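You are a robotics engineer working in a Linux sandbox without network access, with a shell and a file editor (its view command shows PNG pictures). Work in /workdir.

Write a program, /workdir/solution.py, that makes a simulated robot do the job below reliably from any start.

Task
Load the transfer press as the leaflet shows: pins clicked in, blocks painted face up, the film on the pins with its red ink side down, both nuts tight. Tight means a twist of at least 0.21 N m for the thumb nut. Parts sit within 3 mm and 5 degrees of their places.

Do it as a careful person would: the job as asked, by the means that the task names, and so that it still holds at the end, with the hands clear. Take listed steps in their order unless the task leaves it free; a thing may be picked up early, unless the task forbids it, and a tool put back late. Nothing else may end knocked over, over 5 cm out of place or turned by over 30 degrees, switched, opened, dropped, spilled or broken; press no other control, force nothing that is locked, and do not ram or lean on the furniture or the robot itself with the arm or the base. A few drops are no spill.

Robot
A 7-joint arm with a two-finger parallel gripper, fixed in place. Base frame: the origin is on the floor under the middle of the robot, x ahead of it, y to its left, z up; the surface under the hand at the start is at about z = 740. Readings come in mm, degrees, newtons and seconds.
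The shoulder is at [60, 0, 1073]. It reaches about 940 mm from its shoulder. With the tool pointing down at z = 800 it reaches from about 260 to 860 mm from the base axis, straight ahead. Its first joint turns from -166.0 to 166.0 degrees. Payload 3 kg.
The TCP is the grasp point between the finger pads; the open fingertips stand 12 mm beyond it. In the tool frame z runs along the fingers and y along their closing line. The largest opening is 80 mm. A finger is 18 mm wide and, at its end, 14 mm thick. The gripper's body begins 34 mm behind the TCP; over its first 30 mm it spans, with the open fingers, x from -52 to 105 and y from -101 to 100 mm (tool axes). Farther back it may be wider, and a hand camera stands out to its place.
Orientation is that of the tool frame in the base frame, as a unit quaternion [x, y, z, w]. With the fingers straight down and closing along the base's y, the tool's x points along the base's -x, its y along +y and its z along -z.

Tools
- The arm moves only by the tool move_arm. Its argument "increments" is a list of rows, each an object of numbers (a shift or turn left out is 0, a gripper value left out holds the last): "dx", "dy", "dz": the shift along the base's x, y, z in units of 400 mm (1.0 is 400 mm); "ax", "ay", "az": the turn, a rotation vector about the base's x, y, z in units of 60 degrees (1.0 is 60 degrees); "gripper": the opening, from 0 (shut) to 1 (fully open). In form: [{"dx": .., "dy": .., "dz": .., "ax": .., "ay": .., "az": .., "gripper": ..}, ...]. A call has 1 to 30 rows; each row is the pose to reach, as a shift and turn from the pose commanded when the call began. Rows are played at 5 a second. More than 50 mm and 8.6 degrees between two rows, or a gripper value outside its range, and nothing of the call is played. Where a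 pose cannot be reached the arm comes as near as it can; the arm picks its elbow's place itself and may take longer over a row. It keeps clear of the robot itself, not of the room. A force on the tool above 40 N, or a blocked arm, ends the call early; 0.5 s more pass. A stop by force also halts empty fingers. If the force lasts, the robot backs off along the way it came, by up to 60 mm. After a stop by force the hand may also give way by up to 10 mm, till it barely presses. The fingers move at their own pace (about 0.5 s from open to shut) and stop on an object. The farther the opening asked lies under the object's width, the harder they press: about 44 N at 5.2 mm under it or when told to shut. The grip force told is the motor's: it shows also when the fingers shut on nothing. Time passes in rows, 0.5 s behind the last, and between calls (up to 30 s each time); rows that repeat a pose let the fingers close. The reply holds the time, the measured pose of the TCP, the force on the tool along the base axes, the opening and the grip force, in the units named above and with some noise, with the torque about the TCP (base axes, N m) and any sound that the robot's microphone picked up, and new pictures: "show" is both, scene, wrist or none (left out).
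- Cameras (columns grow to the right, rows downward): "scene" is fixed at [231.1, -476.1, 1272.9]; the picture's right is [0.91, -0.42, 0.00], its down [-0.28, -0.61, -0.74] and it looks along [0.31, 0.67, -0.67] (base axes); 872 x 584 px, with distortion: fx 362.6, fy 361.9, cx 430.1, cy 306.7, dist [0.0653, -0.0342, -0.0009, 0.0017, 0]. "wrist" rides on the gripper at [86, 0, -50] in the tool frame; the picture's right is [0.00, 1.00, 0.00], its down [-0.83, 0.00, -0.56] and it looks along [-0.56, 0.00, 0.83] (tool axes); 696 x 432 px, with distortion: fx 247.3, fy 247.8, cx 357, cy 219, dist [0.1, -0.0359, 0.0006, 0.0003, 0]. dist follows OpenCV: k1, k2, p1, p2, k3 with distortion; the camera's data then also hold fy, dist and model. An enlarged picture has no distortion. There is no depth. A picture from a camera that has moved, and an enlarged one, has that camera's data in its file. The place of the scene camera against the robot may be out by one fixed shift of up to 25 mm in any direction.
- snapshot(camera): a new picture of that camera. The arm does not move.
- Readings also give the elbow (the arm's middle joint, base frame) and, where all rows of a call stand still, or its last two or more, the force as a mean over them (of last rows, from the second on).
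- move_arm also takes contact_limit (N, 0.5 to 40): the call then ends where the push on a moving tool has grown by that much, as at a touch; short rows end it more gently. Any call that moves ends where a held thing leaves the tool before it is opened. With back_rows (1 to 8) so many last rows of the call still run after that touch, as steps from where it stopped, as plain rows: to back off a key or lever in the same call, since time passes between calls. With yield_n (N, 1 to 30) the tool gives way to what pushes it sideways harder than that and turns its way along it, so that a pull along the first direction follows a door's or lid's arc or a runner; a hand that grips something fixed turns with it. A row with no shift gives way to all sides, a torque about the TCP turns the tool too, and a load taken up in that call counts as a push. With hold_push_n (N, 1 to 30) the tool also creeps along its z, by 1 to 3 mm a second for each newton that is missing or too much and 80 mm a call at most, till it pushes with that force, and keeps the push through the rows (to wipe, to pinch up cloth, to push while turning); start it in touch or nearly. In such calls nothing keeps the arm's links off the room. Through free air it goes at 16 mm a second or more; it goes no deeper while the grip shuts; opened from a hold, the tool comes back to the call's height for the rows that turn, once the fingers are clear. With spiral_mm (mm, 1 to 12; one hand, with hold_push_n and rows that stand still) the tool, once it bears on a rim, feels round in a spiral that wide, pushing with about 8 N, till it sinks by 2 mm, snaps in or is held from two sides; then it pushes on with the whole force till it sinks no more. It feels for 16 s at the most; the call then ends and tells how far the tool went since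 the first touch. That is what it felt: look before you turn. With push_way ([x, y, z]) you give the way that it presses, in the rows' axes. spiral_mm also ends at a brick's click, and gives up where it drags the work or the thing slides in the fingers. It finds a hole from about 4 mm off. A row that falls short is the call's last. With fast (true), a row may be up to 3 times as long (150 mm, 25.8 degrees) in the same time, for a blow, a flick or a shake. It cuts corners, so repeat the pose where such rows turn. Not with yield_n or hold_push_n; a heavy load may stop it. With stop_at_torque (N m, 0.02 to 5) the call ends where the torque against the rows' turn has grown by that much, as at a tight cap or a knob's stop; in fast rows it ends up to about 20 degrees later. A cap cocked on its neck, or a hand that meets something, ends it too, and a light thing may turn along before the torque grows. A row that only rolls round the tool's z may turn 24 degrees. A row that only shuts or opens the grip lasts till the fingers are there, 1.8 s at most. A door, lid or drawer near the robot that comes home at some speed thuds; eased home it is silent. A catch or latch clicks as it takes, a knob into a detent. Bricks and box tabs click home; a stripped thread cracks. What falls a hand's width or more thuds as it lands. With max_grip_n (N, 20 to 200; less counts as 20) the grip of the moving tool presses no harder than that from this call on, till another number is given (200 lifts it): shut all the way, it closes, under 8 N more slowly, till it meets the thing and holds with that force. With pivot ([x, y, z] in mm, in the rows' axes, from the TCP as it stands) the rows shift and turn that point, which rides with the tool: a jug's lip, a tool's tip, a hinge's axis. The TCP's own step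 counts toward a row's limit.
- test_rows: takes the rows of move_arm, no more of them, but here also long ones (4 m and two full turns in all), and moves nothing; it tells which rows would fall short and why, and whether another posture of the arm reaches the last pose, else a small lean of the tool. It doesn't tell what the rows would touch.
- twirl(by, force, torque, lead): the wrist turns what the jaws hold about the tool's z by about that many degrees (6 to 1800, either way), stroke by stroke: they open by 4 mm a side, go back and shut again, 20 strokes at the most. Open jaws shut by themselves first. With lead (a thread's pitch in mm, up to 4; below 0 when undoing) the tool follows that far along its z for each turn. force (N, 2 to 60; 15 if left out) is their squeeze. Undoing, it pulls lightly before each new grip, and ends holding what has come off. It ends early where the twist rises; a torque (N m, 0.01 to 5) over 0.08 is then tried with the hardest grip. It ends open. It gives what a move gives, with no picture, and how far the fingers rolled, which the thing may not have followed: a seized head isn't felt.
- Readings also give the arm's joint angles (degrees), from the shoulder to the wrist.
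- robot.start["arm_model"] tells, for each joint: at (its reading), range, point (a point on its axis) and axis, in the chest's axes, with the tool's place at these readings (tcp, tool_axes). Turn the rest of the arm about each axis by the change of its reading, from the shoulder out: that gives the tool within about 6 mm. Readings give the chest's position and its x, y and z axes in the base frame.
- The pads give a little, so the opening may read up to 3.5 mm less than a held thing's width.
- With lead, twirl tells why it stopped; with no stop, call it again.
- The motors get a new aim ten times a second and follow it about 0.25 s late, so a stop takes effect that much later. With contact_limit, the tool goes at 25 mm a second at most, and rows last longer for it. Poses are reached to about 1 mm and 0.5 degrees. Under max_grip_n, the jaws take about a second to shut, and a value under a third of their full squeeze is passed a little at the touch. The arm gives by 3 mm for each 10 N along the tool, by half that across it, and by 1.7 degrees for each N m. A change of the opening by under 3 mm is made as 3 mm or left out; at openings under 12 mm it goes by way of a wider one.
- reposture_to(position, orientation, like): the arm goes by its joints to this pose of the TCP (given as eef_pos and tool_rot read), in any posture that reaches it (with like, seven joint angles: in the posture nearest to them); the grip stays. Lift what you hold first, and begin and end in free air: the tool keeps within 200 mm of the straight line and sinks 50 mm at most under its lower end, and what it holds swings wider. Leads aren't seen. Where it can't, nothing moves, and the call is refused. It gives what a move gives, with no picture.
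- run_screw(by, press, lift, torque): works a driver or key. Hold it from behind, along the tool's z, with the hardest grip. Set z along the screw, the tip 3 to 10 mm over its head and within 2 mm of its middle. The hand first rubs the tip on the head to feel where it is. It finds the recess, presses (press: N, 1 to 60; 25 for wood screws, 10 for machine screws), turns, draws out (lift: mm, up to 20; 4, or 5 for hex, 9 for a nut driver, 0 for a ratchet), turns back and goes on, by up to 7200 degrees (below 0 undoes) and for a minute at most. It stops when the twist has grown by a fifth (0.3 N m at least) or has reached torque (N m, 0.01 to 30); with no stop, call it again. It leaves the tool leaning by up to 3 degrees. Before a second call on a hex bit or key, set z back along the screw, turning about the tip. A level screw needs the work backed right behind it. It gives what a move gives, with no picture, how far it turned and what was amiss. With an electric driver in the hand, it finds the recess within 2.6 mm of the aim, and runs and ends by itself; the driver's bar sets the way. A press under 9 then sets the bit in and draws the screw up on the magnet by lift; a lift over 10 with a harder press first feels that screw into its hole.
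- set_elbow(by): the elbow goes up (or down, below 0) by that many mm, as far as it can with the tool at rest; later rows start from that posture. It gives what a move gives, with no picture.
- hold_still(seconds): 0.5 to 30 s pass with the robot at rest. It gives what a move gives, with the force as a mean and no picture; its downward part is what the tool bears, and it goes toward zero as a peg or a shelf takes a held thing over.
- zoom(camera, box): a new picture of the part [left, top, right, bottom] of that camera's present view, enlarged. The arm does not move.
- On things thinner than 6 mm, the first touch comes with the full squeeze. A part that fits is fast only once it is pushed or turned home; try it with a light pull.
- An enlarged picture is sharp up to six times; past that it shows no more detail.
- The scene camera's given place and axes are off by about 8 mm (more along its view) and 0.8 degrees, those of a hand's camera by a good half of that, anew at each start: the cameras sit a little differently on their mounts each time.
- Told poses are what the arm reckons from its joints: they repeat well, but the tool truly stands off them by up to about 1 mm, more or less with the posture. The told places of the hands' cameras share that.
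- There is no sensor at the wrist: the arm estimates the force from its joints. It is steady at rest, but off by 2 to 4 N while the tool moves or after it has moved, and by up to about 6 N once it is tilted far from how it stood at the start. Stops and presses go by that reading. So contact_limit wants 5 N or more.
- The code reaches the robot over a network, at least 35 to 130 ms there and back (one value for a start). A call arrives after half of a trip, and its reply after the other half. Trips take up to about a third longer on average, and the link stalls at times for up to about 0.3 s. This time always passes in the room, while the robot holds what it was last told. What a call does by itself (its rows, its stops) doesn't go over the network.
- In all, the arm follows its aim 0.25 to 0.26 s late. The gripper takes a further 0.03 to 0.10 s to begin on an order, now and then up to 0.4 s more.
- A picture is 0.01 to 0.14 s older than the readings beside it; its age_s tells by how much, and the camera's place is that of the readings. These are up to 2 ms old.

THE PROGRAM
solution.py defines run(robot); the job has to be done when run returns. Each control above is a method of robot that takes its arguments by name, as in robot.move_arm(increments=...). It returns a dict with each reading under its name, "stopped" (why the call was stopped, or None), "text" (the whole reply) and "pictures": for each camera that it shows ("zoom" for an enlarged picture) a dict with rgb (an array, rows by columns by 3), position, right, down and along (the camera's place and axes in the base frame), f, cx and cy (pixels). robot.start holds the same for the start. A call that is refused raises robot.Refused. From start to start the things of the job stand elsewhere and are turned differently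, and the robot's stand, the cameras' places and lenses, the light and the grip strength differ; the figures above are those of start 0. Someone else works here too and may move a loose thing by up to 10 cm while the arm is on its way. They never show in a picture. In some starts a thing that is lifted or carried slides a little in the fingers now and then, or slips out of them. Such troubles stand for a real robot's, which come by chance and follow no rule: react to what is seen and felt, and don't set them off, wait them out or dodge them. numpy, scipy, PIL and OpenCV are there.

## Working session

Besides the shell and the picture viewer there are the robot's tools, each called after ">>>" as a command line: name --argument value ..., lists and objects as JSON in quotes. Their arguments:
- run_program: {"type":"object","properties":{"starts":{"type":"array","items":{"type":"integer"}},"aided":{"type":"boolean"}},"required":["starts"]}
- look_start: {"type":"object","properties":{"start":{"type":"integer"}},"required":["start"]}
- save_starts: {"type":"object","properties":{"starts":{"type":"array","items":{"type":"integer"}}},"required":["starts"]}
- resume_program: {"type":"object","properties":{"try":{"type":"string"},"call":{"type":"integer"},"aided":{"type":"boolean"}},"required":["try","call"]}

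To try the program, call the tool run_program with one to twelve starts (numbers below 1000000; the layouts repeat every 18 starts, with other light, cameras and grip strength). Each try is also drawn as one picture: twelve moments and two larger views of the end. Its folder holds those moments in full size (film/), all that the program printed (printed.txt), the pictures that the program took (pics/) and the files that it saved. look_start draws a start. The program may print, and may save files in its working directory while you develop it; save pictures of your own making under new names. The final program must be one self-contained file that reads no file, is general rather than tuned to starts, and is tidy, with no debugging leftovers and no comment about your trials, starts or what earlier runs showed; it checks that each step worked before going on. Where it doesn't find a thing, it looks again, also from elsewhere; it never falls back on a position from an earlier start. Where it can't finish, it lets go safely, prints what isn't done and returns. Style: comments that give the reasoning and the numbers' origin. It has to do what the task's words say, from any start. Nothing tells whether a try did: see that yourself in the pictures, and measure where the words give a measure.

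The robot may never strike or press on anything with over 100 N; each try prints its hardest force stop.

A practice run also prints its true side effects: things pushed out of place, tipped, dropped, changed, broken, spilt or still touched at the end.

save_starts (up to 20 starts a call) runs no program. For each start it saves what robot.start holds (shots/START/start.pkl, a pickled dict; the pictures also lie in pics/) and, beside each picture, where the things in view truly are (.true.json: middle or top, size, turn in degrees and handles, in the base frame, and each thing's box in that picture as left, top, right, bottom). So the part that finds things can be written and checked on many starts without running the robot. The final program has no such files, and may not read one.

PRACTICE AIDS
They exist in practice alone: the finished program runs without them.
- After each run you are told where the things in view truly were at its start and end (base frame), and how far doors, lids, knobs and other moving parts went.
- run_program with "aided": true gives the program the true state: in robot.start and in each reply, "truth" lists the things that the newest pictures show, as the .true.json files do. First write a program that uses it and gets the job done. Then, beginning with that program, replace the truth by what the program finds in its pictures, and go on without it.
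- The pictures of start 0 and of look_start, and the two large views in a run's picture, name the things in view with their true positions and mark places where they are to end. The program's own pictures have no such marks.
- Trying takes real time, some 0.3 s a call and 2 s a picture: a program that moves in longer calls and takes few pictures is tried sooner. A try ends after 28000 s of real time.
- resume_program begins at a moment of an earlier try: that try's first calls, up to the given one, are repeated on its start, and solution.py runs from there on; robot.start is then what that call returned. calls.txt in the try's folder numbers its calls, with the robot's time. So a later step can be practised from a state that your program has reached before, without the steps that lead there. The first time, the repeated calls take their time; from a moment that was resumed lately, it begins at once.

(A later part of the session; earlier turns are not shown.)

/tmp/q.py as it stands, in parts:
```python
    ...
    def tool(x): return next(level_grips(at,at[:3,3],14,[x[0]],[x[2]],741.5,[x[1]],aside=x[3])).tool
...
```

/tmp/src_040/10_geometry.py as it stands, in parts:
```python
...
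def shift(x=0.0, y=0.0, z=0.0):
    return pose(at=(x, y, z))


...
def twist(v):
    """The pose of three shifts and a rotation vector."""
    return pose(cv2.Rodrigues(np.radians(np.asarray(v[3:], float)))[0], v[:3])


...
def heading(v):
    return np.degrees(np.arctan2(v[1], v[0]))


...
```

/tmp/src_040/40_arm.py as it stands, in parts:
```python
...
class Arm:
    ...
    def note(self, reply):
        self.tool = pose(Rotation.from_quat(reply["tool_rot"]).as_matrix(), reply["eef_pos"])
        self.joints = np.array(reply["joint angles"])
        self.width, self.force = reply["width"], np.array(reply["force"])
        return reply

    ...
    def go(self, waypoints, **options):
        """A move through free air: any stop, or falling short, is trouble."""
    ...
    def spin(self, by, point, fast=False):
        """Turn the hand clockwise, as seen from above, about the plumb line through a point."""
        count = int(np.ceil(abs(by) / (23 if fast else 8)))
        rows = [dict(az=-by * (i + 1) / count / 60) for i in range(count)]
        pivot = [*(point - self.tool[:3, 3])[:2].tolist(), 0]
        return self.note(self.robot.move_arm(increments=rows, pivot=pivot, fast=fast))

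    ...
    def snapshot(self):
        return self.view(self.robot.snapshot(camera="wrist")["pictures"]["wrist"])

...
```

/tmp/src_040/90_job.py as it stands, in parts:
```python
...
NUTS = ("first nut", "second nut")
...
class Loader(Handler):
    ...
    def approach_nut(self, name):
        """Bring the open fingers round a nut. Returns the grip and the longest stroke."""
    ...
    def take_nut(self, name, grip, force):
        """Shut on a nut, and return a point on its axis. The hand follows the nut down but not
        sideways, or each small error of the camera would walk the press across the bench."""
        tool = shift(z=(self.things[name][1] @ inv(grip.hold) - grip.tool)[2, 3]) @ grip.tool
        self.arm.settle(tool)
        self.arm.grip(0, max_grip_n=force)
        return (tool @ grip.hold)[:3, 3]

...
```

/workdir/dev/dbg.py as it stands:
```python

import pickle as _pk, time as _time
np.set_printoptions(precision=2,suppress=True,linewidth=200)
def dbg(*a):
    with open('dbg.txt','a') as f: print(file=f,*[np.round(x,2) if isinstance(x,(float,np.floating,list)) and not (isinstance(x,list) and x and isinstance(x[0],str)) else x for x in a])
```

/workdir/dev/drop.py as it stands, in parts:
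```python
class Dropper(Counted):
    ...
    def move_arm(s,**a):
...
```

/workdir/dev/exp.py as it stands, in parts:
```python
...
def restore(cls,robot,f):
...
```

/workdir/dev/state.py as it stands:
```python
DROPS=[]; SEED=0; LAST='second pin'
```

```bash
cd /workdir; cat src/80_handling.py; cat dev/exp.py
```

```text
# ---------------------------------------------------------------------------------------------
# Picking up and putting down.
# ---------------------------------------------------------------------------------------------

Plan = collections.namedtuple("Plan", "cost grip goal")
RELEASE = 6.5                                # the fingers open by this much to let a part go
# The room in front of the press that the film's tab will overhang.
UNDER_TAB = Solids([box((-105, 105), (-94, -59), (0, 60))])
# Where the film waits while it would be in the arm's way: in the gap behind the press, leaning on its back edge.
FILM_ASIDE = shift(0, 69.5, 0) @ turn(X, 12 - 90) @ shift(y=-73)


def kind_of(grip):
    return (np.round(grip.hold, 2) + 0).tobytes()


class Handler(Finder):
    def __init__(self, robot):
        super().__init__(robot)
        self.shunned = []                    # tool poses at which a grip has failed
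        self.taken = self.bound = None       # the Plans by which the held part came and is to go

    def strain(self, tool, opening, obstacles):
        """The cost of a hand pose: tight gaps, joints near their limits; infinite if impossible."""
        kinematics = self.arm.kinematics
        if tool[2, 2] > -0.1 or not kinematics.may_reach(tool):
            return np.inf
        hand = fingers(opening) + PALM
        wanted = np.r_[[1, 1, 2] * 2, [2] * len(PALM.round)]
        spare = np.inf
        for rise in (0, 3, 15, 30):
            gaps = hand.moved(shift(z=rise) @ tool).gaps(obstacles) - wanted
            if gaps.min() < 0:
                return np.inf
            # The floor under the fingertips is known well, so their margin is judged 3 mm higher up.
            if rise == 3:
                spare = min(gaps[:6].min(), gaps[6:].min() / 2.5)
        joints = self.posture(tool, obstacles)
        if joints is None or self.posture(shift(z=45) @ tool, obstacles, joints) is None:
            return np.inf
        return 6 * max(0, 3 - spare) + max(0, 25 - kinematics.ease(joints)) / 2 + abs(joints[6] + 45) / 60

    def plan(self, name, grips, goals, without=None):
        """The cheapest grip on a part that serves one of the (cost, pose) goals; or None."""
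        shape, at = self.things[name]
        others = self.obstacles(without=[name, without])
        here, beside = near(others, at[:3, 3], 450) + shape.solids.moved(at), near(others, at[:3, 3], 110)
        served, best, goals = {}, Plan(np.inf, None, None), sorted(goals, key=lambda goal: goal[0])
        for grip in sorted(grips, key=lambda grip: grip.cost) if goals else ():
            # Trying a kind of grip on all goals takes a good part of a second.
            if len(served) > (40 if best.grip else 150):
                break
            if grip.cost + served.get(kind_of(grip), goals[0])[0] >= best.cost:
                continue
            cost = grip.cost + self.strain(grip.tool, grip.opening, here)
            cost += 40 * sum(steps_between(grip.tool, tool, 10, 25) == 1 for tool in self.shunned)
            # Nothing else may lie between the fingers.
            if cost < best.cost and jaws(grip.opening).moved(grip.tool).gaps(beside).min() > 0.5:
                if kind_of(grip) not in served:
                    served[kind_of(grip)] = self.serve(grip, goals, others)
                price, goal = served[kind_of(grip)]
                if cost + price < best.cost and self.way_out(
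                        shift(z=30) @ grip.tool, PALM + fingers(grip.opening), here) is not None:
                    best = Plan(cost + price, grip, goal)
        return best if best.grip else None

    def serve(self, grip, goals, obstacles):
        """The cheapest goal for a part in this grip, with its cost."""
        best = (np.inf, None)
        for cost, goal in goals:
            # A search for the very best would take long, and a few points make no difference.
            if cost < best[0] - 3:
                cost += self.strain(goal @ inv(grip.hold), grip.width + RELEASE, obstacles)
                best = min(best, (cost, goal), key=lambda g: g[0])
        return best

    def perches(self, name, goals):
        """Ways to lay a pin on a front corner of the press, from where it can be taken for the goals."""
        others, lying = self.obstacles(without=[name]), lay(PIN, turn(Y, 90), 0)
        useful = [(grip.cost + self.serve(grip, goals, others)[0], grip) for grip in grips_for(PIN, lying)
                  if grip.opening > 24 and grip.cost >= min(PIN_LEANS) / 3]
        perches = []
        for side, (x, y), yaw in itertools.product((1, -1), ((119, -43), (123, -47)), range(0, 360, 10)):
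            perch = self.press @ shift(side * x, y, BED) @ turn(Z, yaw) @ lying
            if PIN.solids.moved(shift(z=3) @ perch).gaps(others).min() > 2.9:
                perches.append((min((cost + self.strain(perch @ inv(grip.hold), grip.opening, others)
                                     for cost, grip in useful if cost < np.inf), default=np.inf), perch))
        return [perch for perch in perches if perch[0] < np.inf]

    def parks(self, name, shun=None):
        """Ways to lay a part on the bench's front strip where it is easy to take again, not near `shun`."""
        shape, at = self.things[name]
        others = self.obstacles(without=[name])
        spots = [self.bench @ shift(x, y) for x in range(-360, 370, 15) for y in range(-170, -100, 15)]
        columns = Solids(rod(1, (BENCH_Z + 1, BENCH_Z + 220), *spot[:2, 3]) for spot in spots)
        standing = Solids(solid for solid in others + UNDER_TAB.moved(self.press) if solid[0][2, 3] > BENCH_Z)
        room = columns.gaps(standing) - shape.radius
        merit = np.minimum(room, 40) - [distance(spot, at) / 30 + 100 * (shun is not None and distance(spot, shun) < 90)
                                        for spot in spots]
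        resting = lay(shape, turn(Y, 90 if shape is PIN else 0), 0)
        plain = min(grips_for(shape, resting), key=lambda grip: grip.cost)
        parks, chosen = [], []
        for i in np.argsort(-merit):
            if room[i] > 3 and len(chosen) < 3 and all(distance(spots[i], other) > 50 for other in chosen):
                places = [spots[i] @ turn(Z, yaw) @ resting for yaw in range(0, 360, 20)]
                strains = [self.strain(place @ inv(plain.hold), plain.opening, others) for place in places]
                chosen += [spots[i]] * int(min(strains) < np.inf)
                for (k, place), (price, tip, flat) in itertools.product(enumerate(places), ways_to_lay(shape, at)):
                    # A disc that lies flat can be taken from any side, other parts from two.
                    price += min(strains if flat and shape in (COLLAR, NUT) else strains[k % 9::9])
                    if price < np.inf:
                        parks.append((merit.max() - merit[i] + price, lay(shape, place @ tip, BENCH_Z)))
        return parks

    def any_grips(self, name):
        shape, at = self.things[name]
        return grips_for(shape, at) + (list(rough_grips(shape, at)) if shape in SMALL else [])

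    def neighbours(self, name):
        """The things within the hand's half length of a part, the nearest first."""
        solids = self.things[name][0].solids.moved(self.things[name][1])
        gaps = {other: shape.solids.moved(at).gaps(solids).min() for other, (shape, at) in self.things.items()}
        return [other for other in sorted(gaps, key=gaps.get) if gaps[other] < 105 and other not in {name, *self.placed}]

    def next_move(self, name, goals):
        """What to move next, and how, to bring a part nearer to its goals; and whether that reaches one."""
        shape, at = self.things[name]
        grips = grips_for(shape, at)
        plan = self.plan(name, grips, goals)
        if plan:
            return name, plan, True
        if shape is PIN:
            plan = self.plan(name, grips, self.perches(name, goals))
        if not plan and shape not in (FILM, PLATEN):
            grips, goals = self.any_grips(name), self.parks(name)
            plan = self.plan(name, grips, goals)
        for other in [] if plan else self.neighbours(name):
            if THINGS[other] in (*SMALL, BLOCK) and self.plan(name, grips, goals, without=other):
                plan = self.plan(other, self.any_grips(other), self.parks(other, shun=at))
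                if plan:
                    return other, plan, False
        return name, plan, False

    def drag_plan(self, name):
        """A slide under one fingertip to where a part can be gripped: the tool's two poses, or None."""
        shape, at = self.things[name]
        others = near(self.obstacles(without=[name]), at[:3, 3], 550)
        floor, top = lowest(shape.solids.moved(at)), -lowest(shape.solids.moved(turn(X, 180) @ at))
        # Lifted off its floor in thought, it may stay as close to other things as it is.
        raised = shift(z=2.5) @ at
        least = min(1.5, self.clearance([raised], shape.solids, others) - 0.3)
        ends = []
        # A pin would roll out from under the finger unless it goes along its axis.
        for yaw in heading(at[:3, 2]) + np.arange(0, 360, 180 if shape is PIN else 20):
            for length in range(20, 141, 15):
                slide = shift(*length * turn(Z, yaw)[:3, 0])
                if (self.clearance([raised, slide @ raised], shape.solids, others) < least
                        or abs(floor_at(others, (slide @ at)[:3, 3]) - floor) > 8):
                    break
                grips = sorted(grips_for(shape, slide @ at), key=lambda grip: grip.cost)[:72]
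                ease = min(grip.cost + self.strain(grip.tool, grip.opening, others) for grip in grips)
                ends += [(ease + length / 8, slide)] if ease < np.inf else []
        # The fingertip's middle is 47 mm from the open hand's; leaning lowers its edge.
        tools = [shift(*at[:2, 3], top + 0.16 * abs(lean)) @ hand_down(yaw, lean) @ shift(0, 47 * way, -TIP)
                 for lean in (0, 8, -8, 15, -15) for yaw in range(0, 360, 10) for way in (1, -1)]
        tools = sorted(((self.strain(tool, 80, others) + tilt(tool @ DOWN) / 3, tool) for tool in tools), key=lambda t: t[0])
        for _, slide in sorted(ends, key=lambda end: end[0]):
            for tool in (tool for cost, tool in tools if cost < np.inf):
                if all(self.strain(t, 80, others) < np.inf for t in cut([tool, slide @ tool], 10, 5)[::-1]):
                    return tool, slide @ tool
        return None

    def stroke(self, start, end, opening):
        """Set the fingertips on something and slide them; 5 N on top take a loose part along."""
        arm = self.arm
        self.travel(shift(z=25) @ start, opening)
        arm.settle(shift(z=8) @ start)
        left = self.lower(start, 5, 5, 1)
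        dbg("stroke", rel(self, start), rel(self, end), left)
        if abs(left) > 4:
            raise Lost("the fingertips did not land where they should")
        arm.push(5, 3)
        end = shift(z=arm.tool[2, 3] - end[2, 3]) @ end
        show(self, "slid", arm.follow([end] * 3, mm=2.5, degrees=1, hold_push_n=5, push_way=[0, 0, -1]))
        arm.relieve()
        arm.go([shift(z=25) @ arm.tool], mm=5)

    def work_loose(self, name):
        """Make room round a part that no grip gets at."""
        shape, at = self.things[name]
        x, y, _ = apply(inv(self.press), at[:3, 3])
        if abs(x) < 150 and y > 59 and distance(self.press, self.bench) < 12 and "yellow block" not in self.placed:
            # It is in the gap behind the press, which is pulled 25 mm forward by its middle pocket's rim.
            start = self.press @ shift(0, POCKET_Y - 24, BED + TIP) @ hand_down(90)
            self.stroke(start, shift(*-32 * self.press[:3, 1]) @ start, 0)
            self.follow_press(self.press @ shift(y=-25))
            self.note_press()
            return
        loose = shape in (*SMALL, BLOCK)
        tools = loose and self.drag_plan(name)
        if tools:
            self.stroke(*tools, 80)
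            self.things[name] = (shape, tools[1] @ inv(tools[0]) @ at)
        elif loose and "film" not in self.placed and self.plan(name, self.any_grips(name), self.parks(name), without="film"):
            self.put_down(self.fetch("film", lambda: [(0, self.press @ FILM_ASIDE)]))
        else:
            raise Trouble(f"there is no way to take hold of the {name}")

    def stow_film(self):
        """Stand the film in its holder again, feeling across the ridge for the slot."""
        self.examine("holder")
        holder = self.things["holder"][1]
        slot = holder @ turn(Z, 180 * (holder[:3, 1] @ self.bench[:3, 1] < 0)) @ IN_SLOT
        tool = self.bring_over(self.fetch("film", lambda: [(0, slot)]), 30)
        for across in (0, 1, -1, 2, -2, 3, -3):
            aim = shift(*across * slot[:3, 2]) @ tool
            self.arm.settle(shift(z=26) @ aim)
            left = self.lower(aim, 2, 5, 1)
            dbg("slot", across, left)
            if left < 3:
                return self.let_go(slot)
            self.arm.go([shift(z=26) @ aim], mm=4)
        raise Trouble("the film does not go back into its holder")

    def fetch(self, name, goals):
        """Get a part into the hand for one of the goals(); it or a neighbour may have to be shifted first."""
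        twins = [other for other in self.things if THINGS[other] is THINGS[name] in SMALL and other not in {name, *self.placed}]
        for _ in range(8):
            self.examine(name)
            moved, plan, final = self.next_move(name, goals())
            if moved != name:
                self.examine(moved)
                moved, plan, final = self.next_move(name, goals())
            if plan:
                self.pick(moved, plan)
                if final:
                    return plan
                self.put_down(plan)
                if moved == name and "film" in self.things and distance(self.things["film"][1], self.press @ FILM_ASIDE) < 20:
                    self.stow_film()
            elif twins and twins[0] in self.things:
                # The two of a pair are alike, and with the other one gone there is more room.
                twin = twins.pop()
                self.things[name], self.things[twin] = self.things[twin], self.things[name]
            else:
                self.work_loose(name)
        raise Trouble(f"the {name} will not lie as it is needed")

    def pick(self, name, plan):
        arm, grip, (shape, at) = self.arm, plan.grip, self.things[name]
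        dbg("pick", name, rel(self, at), "tool", rel(self, grip.tool), "cost", grip.cost, "open", grip.opening, "rough" * grip.rough)
        # Until it has worked, this grip counts as one that failed.
        self.shunned.append(grip.tool)
        self.travel(shift(z=30) @ grip.tool, grip.opening)
        tool = self.confirm(name) @ inv(at) @ grip.tool
        arm.go([shift(z=20) @ tool], mm=10)
        arm.settle(shift(z=20) @ tool)
        if self.lower(tool, 0, 8) > 2.5:
            arm.go([shift(z=30) @ tool], mm=8)
            for other in self.neighbours(name):
                self.examine(other)
            raise Lost(f"the fingers met something on the way to the {name}")
        hold = inv(arm.tool) @ tool @ grip.hold
        hold[1, 3] = grip.hold[1, 3]
        # In small steps, so that a part that is swept along is not flung.
        for opening in np.arange(grip.opening - 5, grip.width, -5) if grip.rough else ():
            arm.grip(opening)
        show(self, "grip", arm.grip(0, max_grip_n=200))
        # The pads give by up to 3.5 mm.
        if not (3 if grip.rough else max(0.5, grip.width - 4)) < arm.width < grip.width + 2:
            arm.grip(grip.opening)
            raise Lost(f"the fingers did not shut on the {name}")
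        self.shunned.pop()
        self.held, self.grip_width = Held(name, shape, hold), arm.width
        self.taken, self.bound = Plan(0, grip, arm.tool @ hold), plan
        del self.things[name]
        way = -30 * at[:3, 1] if shape is FILM else 15 * Z
        reply = arm.follow([shift(*way) @ arm.tool], mm=4, contact_limit=15)
        show(self, "lift", reply)
        self.feel()
        if reply["stopped"] and distance(arm.tool, tool) < 6:
            self.let_go(arm.tool @ hold)
            raise Trouble(f"the {name} is stuck")

    def feel(self):
        """The fingers shut altogether when a part leaves them. Just over its old or its new place,
        it may have fallen right into that."""
        if self.held and self.arm.width < min(self.grip_width / 2, 4):
            (name, _, hold), self.held = self.held, None
            lost_at = self.arm.tool @ hold
            self.hints[name] = [lost_at] + [plan.goal for plan in (self.taken, self.bound)
                                            if np.linalg.norm((plan.goal - lost_at)[:2, 3]) < 25]
            dbg("LOST", name, rel(self, lost_at))
            raise Lost(f"the {name} slipped out of the fingers")

    def lower(self, target, beyond, limit=6, mm=2):
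        """Down to a pose and `beyond`, till something is touched. Returns the height left over."""
        reply = self.arm.follow([shift(z=-beyond) @ target], mm=mm, contact_limit=limit)
        show(self, "lower", reply)
        self.feel()
        return self.arm.tool[2, 3] - target[2, 3]

    def see_held(self, also=()):
        """Measure how the part sits in the fingers now. Returns the picture, which shows `also` too."""
        arm, (name, shape, hold) = self.arm, self.held
        view = arm.zoom(np.vstack([corners(shape, arm.tool @ hold, 6), *also]))
        self.feel()
        # Between flat pads a part can only slide and turn in their plane.
        found = []
        for slide in [(0, 0, 0), *itertools.product((-5, 0, 5), (-5, 0, 5), (-10, 0, 10))]:
            guess = view.tool @ twist((slide[0], 0, slide[1], 0, slide[2], 0)) @ hold
            found.append(fit([view], shape, guess, (2, 0.4, 2, 0.7, 4, 0.7), 2.0, self.obstacles(), view.tool))
            if found[0][1] > 0.7:
                break
        at, score = max(found, key=lambda f: f[1])
        dbg("held", name, score, len(found), untwist(inv(view.tool) @ at @ inv(hold))[3:], (inv(view.tool) @ at - hold)[:3, 3])
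        keep(view, [(shape, at), (PRESS, self.press, (0, 255, 0), self.obstacles() + shape.solids.moved(at))])
        if score > 0.4:
            self.held = Held(name, shape, inv(view.tool) @ at)
        return view

    def see_held_film(self):
        """The hand's camera sees the held film edge-on, so the fixed one has to tell whether it has slid."""
        tool, hold = self.arm.tool, self.held.hold
        view = self.scene_view(corners(FILM, tool @ hold, 25))
        self.feel()
        rough = [at for _, at in search([view], FILM, [tool @ turn(Y, a) @ hold for a in range(-16, 17, 2)], 14, 1.0)]
        seen, score = best_fit([view], FILM, rough, (3, 0.7, 3, 0.7, 3, 0.7), 3, Solids(), tool)
        holes = shift(y=FILM_HOLE_Y)
        dbg("held film", score, untwist(inv(tool @ hold @ holes) @ seen @ holes)); keep(view, [(FILM, seen)])
        # That camera is good to about 2 mm. Between flat pads the film can only have moved in its own plane.
        if score > LIKELY and distance(seen @ holes, tool @ hold @ holes) > 4:
            slid = inv(tool @ hold) @ seen
            self.held = self.held._replace(hold=hold @ shift(*slid[:2, 3]) @ turn(Z, heading(slid[:3, 0])))

    def bring_over(self, plan, height, marks=()):
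        """Hold the part `height` above its goal, true to the press as seen at the marks. Returns the tool's goal."""
        arm, goal = self.arm, plan.goal
        self.travel(shift(z=height) @ goal @ inv(self.held.hold))
        if self.held.shape is FILM:
            self.see_held_film()
        elif not plan.grip.rough:
            view = self.see_held(marks)
        if len(marks):
            covers = self.covers() + self.held.shape.solids.moved(view.tool @ self.held.hold)
            seen, score = fit([view], PRESS, self.press, (0.7, 0.7, 0.3, 0, 0, 0), 1.5, covers)
            dbg("press seen", score, untwist(inv(self.press) @ seen)[:3])
            if score > 0.5 and distance(seen, self.press) < 2.5:
                goal = seen @ inv(self.press) @ goal
        tool = goal @ inv(self.held.hold)
        arm.settle(shift(z=height) @ tool)
        self.feel()
        return tool

    def let_go(self, at):
        arm, (name, shape, _) = self.arm, self.held
        arm.relieve()
        self.things[name], self.held = (shape, at), None
        arm.grip(min(80, arm.width + RELEASE + 1))
        arm.go([shift(z=30) @ arm.tool], mm=8)

    def put_down(self, plan):
        dbg("put down", self.held.name, rel(self, plan.goal), "tool", rel(self, plan.goal @ inv(plan.grip.hold)), plan.cost)
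        self.lower(self.bring_over(plan, 45 if self.held.shape is FILM else 12), 3, 5, 1)
        self.let_go(plan.goal)
def show(c,tag,r):
    dbg(' ',tag,'t%.0f'%r['clock'],'tcp',apply(inv(c.press),c.arm.tool[:3,3]),'F',r['force'],'w',r['width'],'g',r['grasp_force'],'stop',(r['stopped'] or '')[:60],'|',[l for l in r['text'].split('\n') if l.split(':')[0] not in STD and l!=r['stopped']])
STD=['clock', 'eef_pos', 'tool_rot', 'force', 'mean force', 'ft_torque', 'width', 'grasp_force', 'joint angles', 'elbow', "joints allow a turn about the tool's z of", 'chest position', 'chest axes','truth']
def rel(c,at): 
    r=inv(c.press)@at; return np.r_[r[:3,3],heading(r[:3,0]),r[:3,2]]
IMS=[]
def keep(view,items):
    cv2.imwrite('h%02d.jpg'%len(IMS),draw(view,items)[...,::-1]); dbg('   pic',len(IMS)); IMS.append(1)
def draw(view,items,up=1,gamma=.7):
    im=(255*(np.clip(view.image,0,255)/255)**gamma).astype('u1'); im=cv2.resize(im,None,fx=up,fy=up,interpolation=cv2.INTER_CUBIC)
    for it in items:
        shape,at=it[:2]; col=it[2] if len(it)>2 else (255,0,255)
        rows=visible_edges(view,shape,at,it[3] if len(it)>3 else Solids())
        for u,v in view.project(apply(at,rows[:,:3])):
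            cv2.circle(im,(int(((u+.5)*up-.5)*16),int(((v+.5)*up-.5)*16)),14,col,-1,cv2.LINE_AA,4)
    return im
SHAPES=dict(PIN=PIN,COLLAR=COLLAR,NUT=NUT,BLOCK=BLOCK,PLATEN=PLATEN,BOARD=BOARD,HOLDER=HOLDER,FILM=FILM)
def sname(S): return [k for k,v in SHAPES.items() if v is S][0]
class Counted:
    def __init__(s,r): s.r=r; s.n=0; s.start=r.start; s.Refused=r.Refused
    def __getattr__(s,k):
        def f(**a):
            s.n+=1; r=getattr(s.r,k)(**a)
            if r.get('stopped') and 'changed by as much' not in r['stopped']: dbg('STOP call',s.n,k,r['stopped'][:70],'tcp',np.array(r['eef_pos']),'J',np.array(r['joint angles']).round(),'F',r['force'])
            return r
        return f
def slim(st):
    d=dict(st); d['pictures']={k:dict(w,rgb=w['rgb'].shape) for k,w in st['pictures'].items()}; return d
SAVED={}
def dump_station(v):
    if id(v) not in SAVED:
        SAVED[id(v)]=(v,'station_%d.pkl'%len(SAVED)); d=dict(v.__dict__); d['image']=np.clip(d['image']+.5,0,255).astype('u1'); d['blockers']=list(d['blockers']); d['before']=None; _pk.dump(d,open(SAVED[id(v)][1],'wb'))
    return SAVED[id(v)][1]
def load_station(f):
    v=View.__new__(View); v.__dict__=_pk.load(open(f,'rb')); v.image=v.image.astype('f4'); v.blockers=Solids(v.blockers); return v
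def checkpoint(c,tag):
    _pk.dump(dict(start=slim(c.robot.start),press=c.press,bench=c.bench,corr=c.arm.correction,things={k:(sname(S),at) for k,(S,at) in c.things.items() if k!='unseen'},placed=c.placed,scorr=c.scene_correction,hints=c.hints,stations={k:dump_station(v) for k,v in c.stations.items()}),open(f'state_{tag}.pkl','wb')); dbg('CHECKPOINT',tag,'call',c.robot.n)
def restore(cls,robot,f):
    d=_pk.load(open(f,'rb'))
    for w in d['start']['pictures'].values(): w['rgb']=np.zeros(w['rgb'],'u1') if isinstance(w['rgb'],tuple) else w['rgb']
    robot=Counted(robot); robot.start=d['start']; c=cls(robot); robot.c=c; c.press=d['press']; c.bench=d.get('bench',c.press); c.arm.correction=d['corr']
    c.things={k:(SHAPES[S],at) for k,(S,at) in d['things'].items()}
    c.placed=d['placed'] or set(); c.scene_correction=d.get('scorr',np.eye(4)); c.hints=d.get('hints',{})
    c.stations={k:load_station(f.rsplit('/',1)[0]+'/'+n) for k,n in d.get('stations',{}).items()}
    c.arm.note(robot.hold_still(seconds=.5)); return c

def true(c,name=None,cam='wrist'):
    r=c.robot.snapshot(camera=cam); o=[]
    for t in r.get('truth',[]):
        if name is None or name in t['name']: o.append((t['name'],apply(inv(c.bench),t['centre']).round(1).tolist(),round((t['yaw']-heading(c.bench[:3,0])+180)%360-180,1)))
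    return str(o)
```

```bash
cd /workdir; for d in runs/040_start*; do echo "== $d $(grep -m1 -oE 'g [0-9.]+' <(grep ' grip ' $d/dbg.txt | tail -1))"; grep -E '^twists' $d/dbg.txt | awk '{printf "%s/%s ", $2,$3} END{print ""}' | cut -c1-250;  grep bore $d/printed.txt | cut -c1-60; done
```

```text
== runs/040_start85 g 39.7
-0.0/0.19 -0.0/0.43 -0.17/0.44 0.04/0.43 -0.02/0.3 -0.02/0.47 
The first nut bore a twist of 0.43 N m, so it is tight.
The second nut bore a twist of 0.47 N m, so it is tight.
== runs/040_start86 g 34.9
0.18/0.0 0.18/0.14 0.18/0.24 0.04/0.19 0.04/0.2 0.04/0.36 0.04/0.36 0.04/0.36 0.04/0.42 0.07/0.29 0.07/0.29 0.16/0.3 0.16/0.3 0.16/0.3 0.16/0.3 0.16/0.3 
The first nut bore a twist of 0.29 N m, so it is tight.
The second nut bore a twist of 0.42 N m, so it is tight.
== runs/040_start87 g 41.1
-0.04/0.31 -0.04/0.46 0.09/0.43 0.07/0.49 0.08/0.38 
The first nut bore a twist of 0.49 N m, so it is tight.
The second nut bore a twist of 0.43 N m, so it is tight.
== runs/040_start88 g 41.0
-0.08/0.24 -0.08/0.32 -0.08/0.32 -0.02/0.24 -0.02/0.24 -0.02/0.24 0.02/0.32 0.02/0.32 -0.08/0.33 -0.08/0.4 
The first nut bore a twist of 0.32 N m, so it is tight.
The second nut bore a twist of 0.40 N m, so it is tight.
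== runs/040_start89 g 34.1
0.03/0.0 0.03/0.32 -0.06/0.37 -0.06/0.42 -0.01/0.36 0.02/0.37 0.02/0.37 
The first nut bore a twist of 0.36 N m, so it is tight.
The second nut bore a twist of 0.42 N m, so it is tight.
== runs/040_start90 g 41.0
0.07/0.2 0.07/0.39 0.19/0.2 0.19/0.44 -0.03/0.54 0.07/0.46 
The first nut bore a twist of 0.54 N m, so it is tight.
The second nut bore a twist of 0.46 N m, so it is tight.
== runs/040_start91 g 30.1
-0.07/0.18 -0.07/0.23 0.02/0.23 0.02/0.23 -0.07/0.33 -0.04/0.31 0.03/0.27 0.03/0.27 
The first nut bore a twist of 0.33 N m, so it is tight.
The second nut bore a twist of 0.27 N m, so it is tight.
== runs/040_start92 g 40.8
0.06/0.0 0.06/0.28 0.06/0.32 -0.02/0.39 0.01/0.27 0.01/0.4 0.03/0.44 0.07/0.42 
The first nut bore a twist of 0.44 N m, so it is tight.
The second nut bore a twist of 0.42 N m, so it is tight.
== runs/040_start93 g 41.8
0.03/0.0 0.03/0.44 -0.01/0.32 -0.01/0.37 0.12/0.3 0.12/0.3 0.12/0.5 
The first nut bore a twist of 0.44 N m, so it is tight.
The second nut bore a twist of 0.50 N m, so it is tight.
== runs/040_start94 g 26.0
-0.11/0.27 -0.11/0.27 -0.11/0.38 0.14/0.08 0.14/0.17 0.14/0.17 0.13/0.26 0.13/0.26 0.05/0.55 
The first nut bore a twist of 0.38 N m, so it is tight.
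The second nut bore a twist of 0.55 N m, so it is tight.
== runs/040_start95 g 33.9
0.12/0.0 0.12/0.29 0.07/0.32 0.07/0.33 -0.0/0.3 0.18/0.26 
The first nut bore a twist of 0.30 N m, so it is tight.
The second nut bore a twist of 0.33 N m, so it is tight.
== runs/040_start96 g 27.8
-0.01/0.16 -0.01/0.43 0.11/0.16 0.11/0.27 0.03/0.31 0.02/0.3 
The first nut bore a twist of 0.43 N m, so it is tight.
The second nut bore a twist of 0.30 N m, so it is tight.
```

```bash
cd /workdir; grep -A1 -E '^twists|^nut |^stance' runs/040_start94/dbg.txt | sed -n '/twists/,$p' | sed 's/  */ /g' | cut -c1-260 | head -70; ls runs/040_start94 | head -20
```

```text
twists -0.11 0.27 [0.07 0.04 0.07 0.14 0.18 0.25 0.14 0.1 0.14 0.22 0.1 0.21 0.09 0.14 0.13 0.22 0.22 0.12 0.15 0.2 0.11 0.09 0.11 0.13 0.08 0.03 0.27 0.21 0.22 0.2 ] 
 widths [30.8 30.8 30.8 30.8 30.8 30.8 30.8 30.8 30.8 30.8 30.8 30.8 30.8 30.8 30.8 30.8 30.8 30.8 30.8 30.8 30.8 30.8 30.8 30.8 30.8 30.8 30.8 30.8 30.8 30.8 30.8]
twists -0.11 0.27 [ 0.17 0.21 0.14 0.1 0.14 0. 0.21 0.17 0.1 0.1 0.24 0.25 0.31 0.21 0.41 0.33 0.11 -0.1 -0.04 0.25 0.33 0.08 0.06 0.26 0.23 0.22 0.28 0.25 0.03 -0.01] 
 widths [30.6 30.6 30.6 30.6 30.6 30.6 30.6 30.6 30.6 30.6 30.6 30.6 30.6 30.6 30.6 30.6 31. 31.6 31.2 30.8 31. 31.4 31.2 30.8 31.2 31.6 31.2 30.6 31.2 31.6 31.2]
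twists -0.11 0.38 [ 0.37 0.41 0.21 0.2 0.58 0.42 0.22 0.09 0.38 0.26 0.11 -0.03 0.45] 
 widths [31.2 30.6 31.2 31.4 31. 30.6 31.2 31.4 31. 30.8 31.4 31.4 30.8 30.8]
nut 0.91 [-118.89 -12.33 95.21]
DONE tighten first nut real 1711
--
stance second nut [119.54 -11.08 102.37 33.05 0. 0. -1. ] 240
nut 0.93 [119.07 -11.28 96.66]
twists 0.14 0.08 [-0.22 -0.22 -0.09 -0.15 0.01 0.06 0.08 0. 0.08 -0.02 -0.05 0. -0.1 0. 0.04 -0.04 0.09 0.13 -0.03 0.13 -0.02 -0.05 0.01 -0.01 0.05 0.11 0.17 -0.05 -0.2 -0.15] 
 widths [31.4 31.4 31.4 31.4 31.4 31.4 31.4 31.4 31.4 31.4 31.4 31.4 31.4 31.4 31.4 31.4 31.4 31.4 31.4 31.4 31.4 31.4 31.4 31.4 31.4 31.4 31.4 31.6 31.6 31.6 30.8]
twists 0.14 0.17 [ 0.07 -0.08 -0.13 0.11 0.26 0.13 0.04 0.1 0.05 0.23 0.05 0.25 0.15 -0.03 -0.14 0.36 0.26 0.13 -0.19 0.1 0.13 0. -0.17 0.2 0.07 -0.12 -0.16 0.09 -0.16 -0.16] 
 widths [30.6 30.6 30.6 30.6 30.6 30.6 30.6 30.6 30.6 30.6 30.6 30.6 30.8 31.4 31.4 30.8 30.8 31.4 31.6 30.8 30.8 31.6 31.4 30.8 30.8 31.6 31.4 30.8 31.2 31.6 31.2]
twists 0.14 0.17 [ 0.04 0.07 0.06 -0.11 0.1 0.14 -0.03 -0.1 0.18 -0.03] 
 widths [31.2 30.8 31.2 31.6 31.2 30.8 31.2 31.6 31. 30.6 31.4]
--
nut 0.71 [121.17 -12.65 96.19]
DONE tighten second nut real 1945
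--
stance first nut [-118.89 -12.33 101.41 45.83 0. 0. -1. ] 240
nut 0.94 [-119.16 -11.49 94.97]
twists 0.13 0.26 [-0.23 0.22 0.11 -0.08 -0.09 0.14 0.13 -0.04 0.33 0.25 -0.07 -0.15 0.22 0.09 0.01 -0.2 0.16 -0.14 -0.23 -0.32 0.02 0.1 -0.04 0.23 0.11 -0.03 0.02 0.32 0.19 0.14] 
 widths [31.4 30.8 31.2 31.6 31.4 30.8 31.2 31.6 31.2 30.8 31.6 31.6 31.2 31. 31.6 31.6 30.8 31.2 31.6 31.4 30.8 31.4 31.6 31.2 30.8 31.6 31.6 31. 30.8 31.6 31.4]
twists 0.13 0.26 [-0.23 0.2 0.17] 
 widths [31.4 30.8 31.2 31.6]
--
nut 0.93 [-120.29 -10.83 95.33]
DONE tighten first nut real 2059
--
stance second nut [121.17 -12.65 102.39 34.13 0. 0. -1. ] 240
nut 0.93 [119.15 -10.97 95.32]
twists 0.05 0.55 [-0.02 0.27 0.12 0.08 -0.1 0.25 0.19 0. -0.04 0.21 0.1 -0.22 0.09 0.03 -0.02 0.1 0.57] 
 widths [31.6 31.2 30.8 31.6 31.6 30.8 31.2 31.6 31.4 30.8 31.2 31.6 31.2 30.8 31.6 31.6 31.2 30.8]
nut 0.94 [119.08 -11.32 95.4 ]
DONE tighten second nut real 2131
calls.txt
dbg.txt
film
film.png
h00.jpg
h01.jpg
h02.jpg
h03.jpg
h04.jpg
h05.jpg
h06.jpg
h07.jpg
h08.jpg
h09.jpg
h10.jpg
h11.jpg
h12.jpg
h13.jpg
h14.jpg
h15.jpg
```

```bash
cd /workdir; ls runs/040_start94 | grep -v '^h[0-9]' | grep -v '^state_' | grep -v '^station_' | head -20; tail -5 runs/040_start94/printed.txt | cut -c1-600; tail -3 runs/040_start94/calls.txt | cut -c1-300; ls dev; cat dev/main_full.py; cat dev/main_exp.py; cat dev/build.sh
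```

```text
calls.txt
dbg.txt
film
film.png
pics
printed.txt
solution.py
Trouble with the first pin: the first pin does not go into its place.
Trouble with the first nut: a move ended early (stopped in row 4: the held thing left the tool; the commanded pose is now the measured one).
The press is loaded.
The first nut bore a twist of 0.38 N m, so it is tight.
The second nut bore a twist of 0.55 N m, so it is tight.
1379 1972.3 s move_arm
1380 1974.0 s move_arm
1381 1978.5 s move_arm
aided.py
base0.py
build.sh
cache.py
d.py
data.py
dbg.py
drop.py
exp.py
geofit.py
layouts.py
load.py
log.sh
main_collect.py
main_exp.py
main_full.py
main_parts.py
main_r.py
mont.py
p.py
par.sh
presses.pkl
state.py
sum.sh
t.py
things0.pkl
things1.pkl
things10.pkl
things11.pkl
things12.pkl
things13.pkl
things14.pkl
things15.pkl
things16.pkl
things17.pkl
things2.pkl
things3.pkl
things4.pkl
things5.pkl
things6.pkl
things7.pkl
things8.pkl
things9.pkl
top.py
why.py
_run=run; _persist=Loader.persist; _survey=Loader.note_press
def persist(c,step,name):
    _persist(c,step,name); dbg('DONE',step.__name__,name,'real %.0f'%(_time.time()-T0)); checkpoint(c,step.__name__+'_'+name.replace(' ',''))
def survey(c):
    _survey(c)
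    if not c.placed: check(c); checkpoint(c,'survey')
Loader.persist=persist; Loader.note_press=survey
def run(robot):
    global T0; T0=_time.time()
    try: _run(Counted(robot))
    except Exception:
        import traceback; dbg(traceback.format_exc()); raise
def run(robot):
    try: exp(robot)
    except Exception:
        import traceback; dbg(traceback.format_exc()); raise
def exp(robot):
    c=restore(Loader,robot,'/workdir/runs/035_start80/state_run_down_secondnut.pkl'); A=c.arm; R=c.robot
    def tq(n=4): return round(float(np.mean([A.note(R.hold_still(seconds=.5))['ft_torque'][2] for _ in range(n)])),2)
    def yaw(name):
        T=[t for t in R.snapshot(camera='wrist')['truth'] if 'nut' in t['name']]; t=min(T,key=lambda t:np.linalg.norm(t['centre']-c.things[name][1][:3,3])); return t['yaw'],t['centre'][2]
    for name in NUTS[::-1]:
        grip,stroke=c.approach_nut(name); dbg('open',tq(8),yaw(name))
        for rep in range(2):
            axis=c.take_nut(name,grip,200); dbg('shut',tq(8)); n=0; slips=0; w0=[A.width]; L=[]
            while n<stroke-6 and slips<16:
                by=3 if slips or n>60 or rep else 10
                A.spin(by,axis); n+=by; t=tq(); w0.append(A.width); slips+=A.width>min(w0)+.6
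                L.append('%d:%.2f/%.1f'%(n,t,A.width)+('/Y%.1f'%yaw(name)[0] if len(L)%5==0 else ''))
            dbg(' '.join(L)); dbg('end',tq(8),yaw(name)); A.grip(grip.opening); dbg('opened',tq(8),yaw(name)); A.spin(3,axis); dbg('free',tq(8)); A.spin(-n-3,axis)
            if slips>=16: break
        axis=c.take_nut(name,grip,200)
        piv=[*(axis-A.tool[:3,3])[:2].tolist(),0]
        A.note(R.move_arm(increments=[dict(az=-8*(i+1)/60) for i in range(12)],pivot=piv)); dbg('steady 40/s',tq(),yaw(name))
        A.note(R.move_arm(increments=[dict(az=-23*(i+1)/60) for i in range(5)],pivot=piv,fast=True)); dbg('fast',tq(),yaw(name))
        A.grip(grip.opening); A.spin(-211,axis)
        r=A.note(R.twirl(by=120,force=60,torque=.4,lead=1.25)); show(c,'twirl',r); dbg(yaw(name))
        A.grip(grip.opening); A.go([shift(z=30)@A.tool],mm=8)
#!/bin/bash
# build.sh [main.py]: development build with debug output
cd /workdir; cat src/*.py dev/dbg.py $@ > solution.py; python3 -m py_compile solution.py && rm -rf __pycache__
```

```bash
cd /workdir; grep -l twirl runs/*/calls.txt | head -20; cat dev/aided.py | head -40
```

```text
runs/021_start1/calls.txt
runs/023_start1/calls.txt
runs/024_start1/calls.txt
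runs/036_start80/calls.txt
TN={'register pin':PIN,'pressure collar':COLLAR,'thumb nut':NUT,'press platen':PLATEN,'fittings board':BOARD,'film holder':HOLDER,'mounted film':FILM,'white painting block':BLOCK,'yellow painting block':BLOCK,'blue painting block':BLOCK}
def check(c,names=None):
    T=c.robot.start.get('truth',[]); o=[]
    for n in names or c.things:
        S,at=c.things[n]; ts=[t for t in T if TN.get(t['name']) is S and (S is not BLOCK or t['name'].split()[0]==n.split()[0])]
        if not ts: o.append(n+':?'); continue
        t=min(ts,key=lambda t:np.linalg.norm(at[:3,3]-t['centre'])); e=np.linalg.norm(at[:3,3]-t['centre'])
        o.append('%s:%.1f'%(n.replace('first ','1').replace('second ','2').replace(' block',''),e)+('/%d'%((heading(-at[:3,2])-t['yaw']+180)%360-180) if S is PIN else ''))
    dbg('CHECK',' '.join(o),'missing',str([n for n in PARTS if n not in c.things]))
```

```bash
cd /workdir; grep -H 'CHECKPOINT run_down_secondnut' runs/040_start9[1456]/dbg.txt runs/035_start80/dbg.txt; sed 's/  */ /g' runs/036_start80/dbg.txt | cut -c1-420 | head -50; grep -h ' grip ' runs/035_start*/dbg.txt | grep -oE 'g [0-9.]+' | awk '{print int($2)}' | sort -n | uniq -c | tr '\n' ' '
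```

```text
runs/040_start91/dbg.txt:CHECKPOINT run_down_secondnut call 723
runs/040_start94/dbg.txt:CHECKPOINT run_down_secondnut call 877
runs/040_start95/dbg.txt:CHECKPOINT run_down_secondnut call 772
runs/040_start96/dbg.txt:CHECKPOINT run_down_secondnut call 857
runs/035_start80/dbg.txt:CHECKPOINT run_down_secondnut call 804
review 0.85 [ 0.09 -0.31 -0.02 0.1 ]
stance second nut [118.89 -10.32 102.46 23.96 0. 0. -1. ] 240
nut 0.93 [118.86 -10.3 96.25]
open -0.06 (-46.0, 836.0)
shut -0.11
10:-0.20/31.0/Y-58.0 20:-0.09/31.0 30:-0.03/31.0 40:-0.13/31.0 50:-0.17/31.0 60:-0.07/31.0/Y-109.0 70:-0.20/31.0 73:-0.18/31.0 76:-0.08/31.0 79:-0.02/31.0 82:-0.07/30.6/Y-131.0 85:-0.03/30.6 88:-0.07/30.6 91:-0.10/30.6 94:-0.12/30.6 97:-0.15/30.6/Y-147.0 100:-0.17/30.6 103:-0.16/30.6 106:-0.17/30.6 109:-0.10/30.6 112:-0.04/30.6/Y-162.0 115:-0.05/30.6 118:-0.11/30.6 121:-0.14/30.6 124:-0.15/30.6 127:-0.10/30.6/Y-177.0
end -0.07 (74.0, 836.0)
opened -0.11 (74.0, 836.0)
free -0.11
shut -0.12
3:-0.04/31.0/Y71.0 6:-0.10/31.0 9:-0.07/31.0 12:-0.07/31.0 15:-0.10/31.0 18:-0.14/31.0/Y56.0 21:-0.07/31.0 24:-0.07/31.0 27:-0.06/31.0 30:-0.05/31.0 33:-0.02/31.3/Y42.0 36:-0.07/31.3 39:-0.04/31.7 42:-0.08/31.7 45:-0.09/31.7 48:-0.06/31.3/Y41.0 51:-0.16/31.3 54:-0.37/31.0 57:-0.16/30.6 60:0.04/30.6 63:0.01/30.6/Y37.0 66:0.07/30.6 69:0.05/30.6 72:0.07/31.0 75:0.02/31.3 78:-0.02/31.3/Y30.0 81:-0.04/31.7 84:-0.06/31.7 8
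end 0.05 (25.0, 835.0)
opened -0.18 (25.0, 835.0)
free -0.17
steady 40/s -0.35 (24.0, 835.0)
fast -0.07 (19.0, 835.0)
 twirl t2078 tcp [119.17 -9.96 105. ] F [-0.5 0.3 0.3] w 48.2 g 0.1 stop | ['fingers rolled: 120.0', 'strokes: 3']
(19.0, 835.0)
review 0.85 [ 0.37 0.39 -0.02 0.01]
stance first nut [-119.18 -11.01 102.07 47.96 0. 0. -1. ] 240
nut 0.94 [-118.98 -10.36 95.73]
open -0.08 (-167.0, 836.0)
shut -0.12
10:-0.19/31.7/Y-177.0 20:-0.10/31.7 30:-0.08/31.7 40:-0.05/31.7 50:-0.14/31.7 60:-0.04/31.7/Y136.0 70:-0.18/31.3 73:-0.27/31.0 76:-0.21/30.6 79:-0.19/30.6 82:-0.15/30.6/Y131.0 85:-0.22/30.6 88:-0.07/30.6 91:-0.00/30.6 94:-0.13/30.6 97:-0.01/30.6/Y117.0 100:0.03/30.6 103:0.01/30.6 106:-0.03/30.6 109:-0.18/30.6 112:-0.05/30.6/Y102.0 115:-0.07/30.6 118:-0.12/30.6 121:-0.00/31.0 124:-0.08/31.3 127:-0.02/31.3/Y96.0 130:-0
end -0.2 (92.0, 836.0)
opened -0.18 (92.0, 836.0)
free -0.22
steady 40/s -0.03 (90.0, 836.0)
fast -0.12 (84.0, 836.0)
STOP call 1029 twirl the twist at the wrist rose to the torque asked for tcp [202.3 524.1 841.6] J [ 43. 24. 30. 128. -23. 33. -127.] F [-0.4 -1.5 -0.9]
 twirl t2432 tcp [-116.93 -9.9 101.6 ] F [-0.4 -1.5 -0.9] w 48.6 g 0.0 stop the twist at the wrist rose to the torque asked for | ['fingers rolled: 10.0', 'strokes: 2', 'stopped: the twist at the wrist rose to the torque asked for']
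(84.0, 836.0)
      8 20       5 21       6 23      18 24       5 25       4 26       8 27      21 32      37 33      18 34       3 35      11 36       2 38       3 39       1 41      13 42 
```

```bash
cd /workdir; cat > dev/main_exp.py <<'EOF'
def run(robot):
    try: exp(robot)
    except Exception:
        import traceback; dbg(traceback.format_exc()); raise
def exp(robot):
    c=restore(Loader,robot,STATE); A=c.arm; R=c.robot
    def yaw(name):
        TT=R.snapshot(camera='wrist')['truth']
        T=[t for t in TT if 'nut' in t['name']]; t=min(T,key=lambda t:np.linalg.norm(t['centre']-c.things[name][1][:3,3]))
        return 'Y%.1f %s'%(t['yaw'],t['centre'])
    def roll(by,n,**o):
        rows=[dict(zip(('ax','ay','az'),(A.tool[:3,2]*by*(i+1)/60).tolist())) for i in range(n)]
        t0=R.hold_still(seconds=.5)['clock']; j=A.joints.copy()
        r=A.note(R.move_arm(increments=rows,**o)); return 'dt %.1f dJ %s F %s %s'%(r['clock']-t0,(A.joints-j).round().tolist(),r['force'],(r['stopped'] or '')[:50])
    for name in NUTS:
        grip,stroke=c.approach_nut(name); dbg('start',yaw(name))
        slips=0; L=[]
        while slips<14:
            axis=c.take_nut(name,grip,200); w=[A.width]
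            while len(w)<=stroke//8:
                A.spin(8,axis); slips+=A.width>min(w)+.6; w.append(A.width)
                if slips>=2 and w[-2]<min(w)+.3<w[-1]<min(w)+.75: break
            b=A.twist(8); A.grip(grip.opening); z=A.twist(8)
            dbg('slow n',len(w)-1,'slips',slips,w[-4:],'twist %.2f zero %.2f'%(b-z,z),yaw(name)); slips+=1
            A.spin(-8*(len(w)-1),axis)
        for tag,n,o in (('V0',5,dict(deg=8)),('V1',2,{}),('V1',2,{}),('V3',5,dict(contact_limit=15)),('V3',5,dict(contact_limit=15)),('V2',5,{}),('V2',5,{})):
            axis=c.take_nut(name,grip,200); h=heading(A.tool[:3,0]); d=o.pop('deg',23.5)
            s=roll(d,n*(3 if d==8 else 1),**o); A.grip(grip.opening); dbg(tag,s,yaw(name))
            A.spin((heading(A.tool[:3,0])-h+180)%360-180,axis)
        A.go([shift(z=30)@A.tool],mm=8)
EOF
echo "STATE='/workdir/runs/040_start95/state_run_down_secondnut.pkl'" > dev/state.py; dev/build.sh dev/exp.py dev/aided.py dev/state.py dev/main_exp.py; sed -n '/first nut does not come/q;p' runs/040_start92/dbg.txt | tail -12 | sed 's/  */ /g' | cut -c1-200; grep -B14 -A3 'TROUBLE' runs/040_start94/dbg.txt | head -5 >/dev/null
```

```text
nut 0.94 [-121.28 -10.35 96.57]
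twists 0.06 0.0 [-0.19 -0.15 -0.08 -0.18 -0.07 -0.08 -0.04 -0.14 -0.04 -0.06 -0.04 -0.27 -0.1 -0.1 -0.16 -0.04 -0.04 -0.07 -0.14 -0.14 0.02 -0.05 -0.08 -0.06 -0.01 0.07 -0.02 -0.06 -0.2 -0.1 ] 
 widths [31. 31. 31. 31. 31. 31. 31. 31. 31. 31. 31. 31. 31. 31. 31. 31. 31. 31. 31. 31. 31. 31. 31. 31. 31. 31. 31. 31. 31. 31. 31.]
twists 0.06 0.28 [-0.17 -0.23 -0.09 -0.15 -0.11 -0.08 -0.1 -0.16 -0.08 -0.12 -0.07 -0.06 -0.07 0.08 0.08 0.08 0.15 0.03 0.14 0.36 0.56 0.3 0.07 -0.02 0.33 0.32 0.28 -0.05 0.08 0.39] 
 widths [31. 31. 31. 31. 31. 31. 31. 31. 31. 31. 31. 31. 31. 31. 31. 31. 31. 30.8 30.8 30.8 30.8 31. 31.2 31.1 30.5 30.5 31. 31.2 30.8 30.5 31. ]
twists 0.06 0.32 [ 0.28 -0.09 0.42 0.29 0.15 -0.06 0.57 0.39 0.11 -0.06 0.47 0.35 0.1 -0.11 0.43 0.43 0.17 -0.15 0.54 0.44 0.04 -0.22 0.38 0.35 0.18 -0.14 0.6 0.25 0.05 0.19] 
 widths [31.2 31.4 31. 30.6 31.2 31.4 31. 30.6 31.2 31.4 31. 30.6 31.2 31.4 30.8 30.7 31.3 31.4 31. 30.8 31.3 31.4 30.8 30.8 31.3 31.3 30.6 30.8 31.3 31.1 30.5]
 quick t2192 tcp [-122.11 -9.78 103.1 ] F [-1.1 -0.7 0.2] w 31.0 g 40.6 stop | []
STOP call 1263 move_arm stopped in row 5: the force on the tool passed its limit at 40 N (the tcp [582.3 298.5 843.1] J [ 33. 28. -4. 116. 3. 36. -73.] F [ 3.9 -0.6 -0.2]
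 quick t2204 tcp [-121.55 -10.63 103.1 ] F [ 3.9 -0.6 -0.2] w 31.2 g 41.1 stop stopped in row 5: the force on the tool passed its limit at | ['stops so far: 1, the hardest at 40 N']
 quick t2218 tcp [-121.97 -11.19 102.8 ] F [-5.7 0.5 1.2] w 31.3 g 41.5 stop | ['stops so far: 1, the hardest at 40 N']
nut 0.9 [-122.56 -9.51 95.17]
```

>>> resume_program --try "040_start95" --call 772 --aided true

```text
start 95: the program ran to its end; ended at 1939 s after 544 calls; force stops 2, the hardest at 40 N; side effects: none; picture: runs/041_start95/film.png
truly, at the start (base frame, mm): white painting block middle [547.0, 83.0, 749.0], turned -23.0 degrees; yellow painting block middle [612.0, -24.0, 749.0], turned -102.0 degrees; blue painting block middle [478.0, 150.0, 749.0], turned -57.0 degrees; pressure collar middle [380.0, 348.0, 761.0], turned 147.0 degrees; pressure collar middle [331.0, 385.0, 761.0], turned -91.0 degrees; mounted film middle [434.0, 417.0, 823.0], turned -45.0 degrees; press platen middle [825.0, 21.0, 761.0], turned -141.0 degrees; register pin middle [231.0, 370.0, 747.0], turned 72.0 degrees; thumb nut middle [596.0, 78.0, 748.0], turned 108.0 degrees; register pin middle [425.0, 220.0, 747.0], turned 53.0 degrees; thumb nut middle [266.0, 427.0, 748.0], turned 102.0 degrees; fittings board middle [363.0, 317.0, 748.0], turned -48.0 degrees; film holder middle [433.0, 415.0, 756.0], turned -45.0 degrees
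truly, at the end (base frame, mm): pressure collar middle [511.0, 300.0, 823.0], turned 10.0 degrees; pressure collar middle [674.0, 126.0, 823.0], turned 121.0 degrees; mounted film middle [589.0, 209.0, 799.0], turned -47.0 degrees; press platen middle [593.0, 213.0, 821.0], turned 133.0 degrees; register pin middle [599.0, 287.0, 788.0], turned -130.0 degrees; thumb nut middle [511.0, 300.0, 836.0], turned -76.0 degrees; register pin middle [667.0, 214.0, 788.0], turned -126.0 degrees; thumb nut middle [674.0, 126.0, 836.0], turned -50.0 degrees; transfer press middle [601.0, 220.0, 789.0], turned -47.0 degrees; leaflet middle [722.0, 341.0, 873.0], turned -45.0 degrees; brown mailer left inner wall middle [842.0, -110.0, 741.0], turned to -0.0 degrees (shut 90.0, open 0.0); brown mailer left wall top middle [865.0, -133.0, 741.0], turned to -0.0 degrees (shut 90.0, open 0.0); brown mailer left outer wall middle [887.0, -155.0, 741.0], turned to -0.0 degrees (shut 90.0, open 0.0); fittings board middle [363.0, 317.0, 748.0], turned -48.0 degrees; brown mailer left back ear middle [950.0, -107.0, 741.0], turned to 0.0 degrees (shut 90.0, open 0.0); film holder middle [433.0, 415.0, 756.0], turned -45.0 degrees
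truly, parts that move: brown mailer left inner wall turns from 90 (shut) to 0 (open) degrees: -0 at the start, -0 to -0 on the way, -0 at the end; brown mailer left wall top turns from 90 (shut) to 0 (open) degrees: -0 at the start, -0 to -0 on the way, -0 at the end; brown mailer left outer wall turns from 90 (shut) to 0 (open) degrees: -0 at the start, -0 to -0 on the way, -0 at the end; brown mailer left back ear turns from 90 (shut) to 0 (open) degrees: 0 at the start, 0 to 0 on the way, 0 at the end; brown mailer left lid wing turns from 90 (shut) to 0 (open) degrees: 0 at the start, 0 to 0 on the way, 0 at the end; brown mailer left front ear turns from 90 (shut) to 0 (open) degrees: -0 at the start, -0 to -0 on the way, -0 at the end
```

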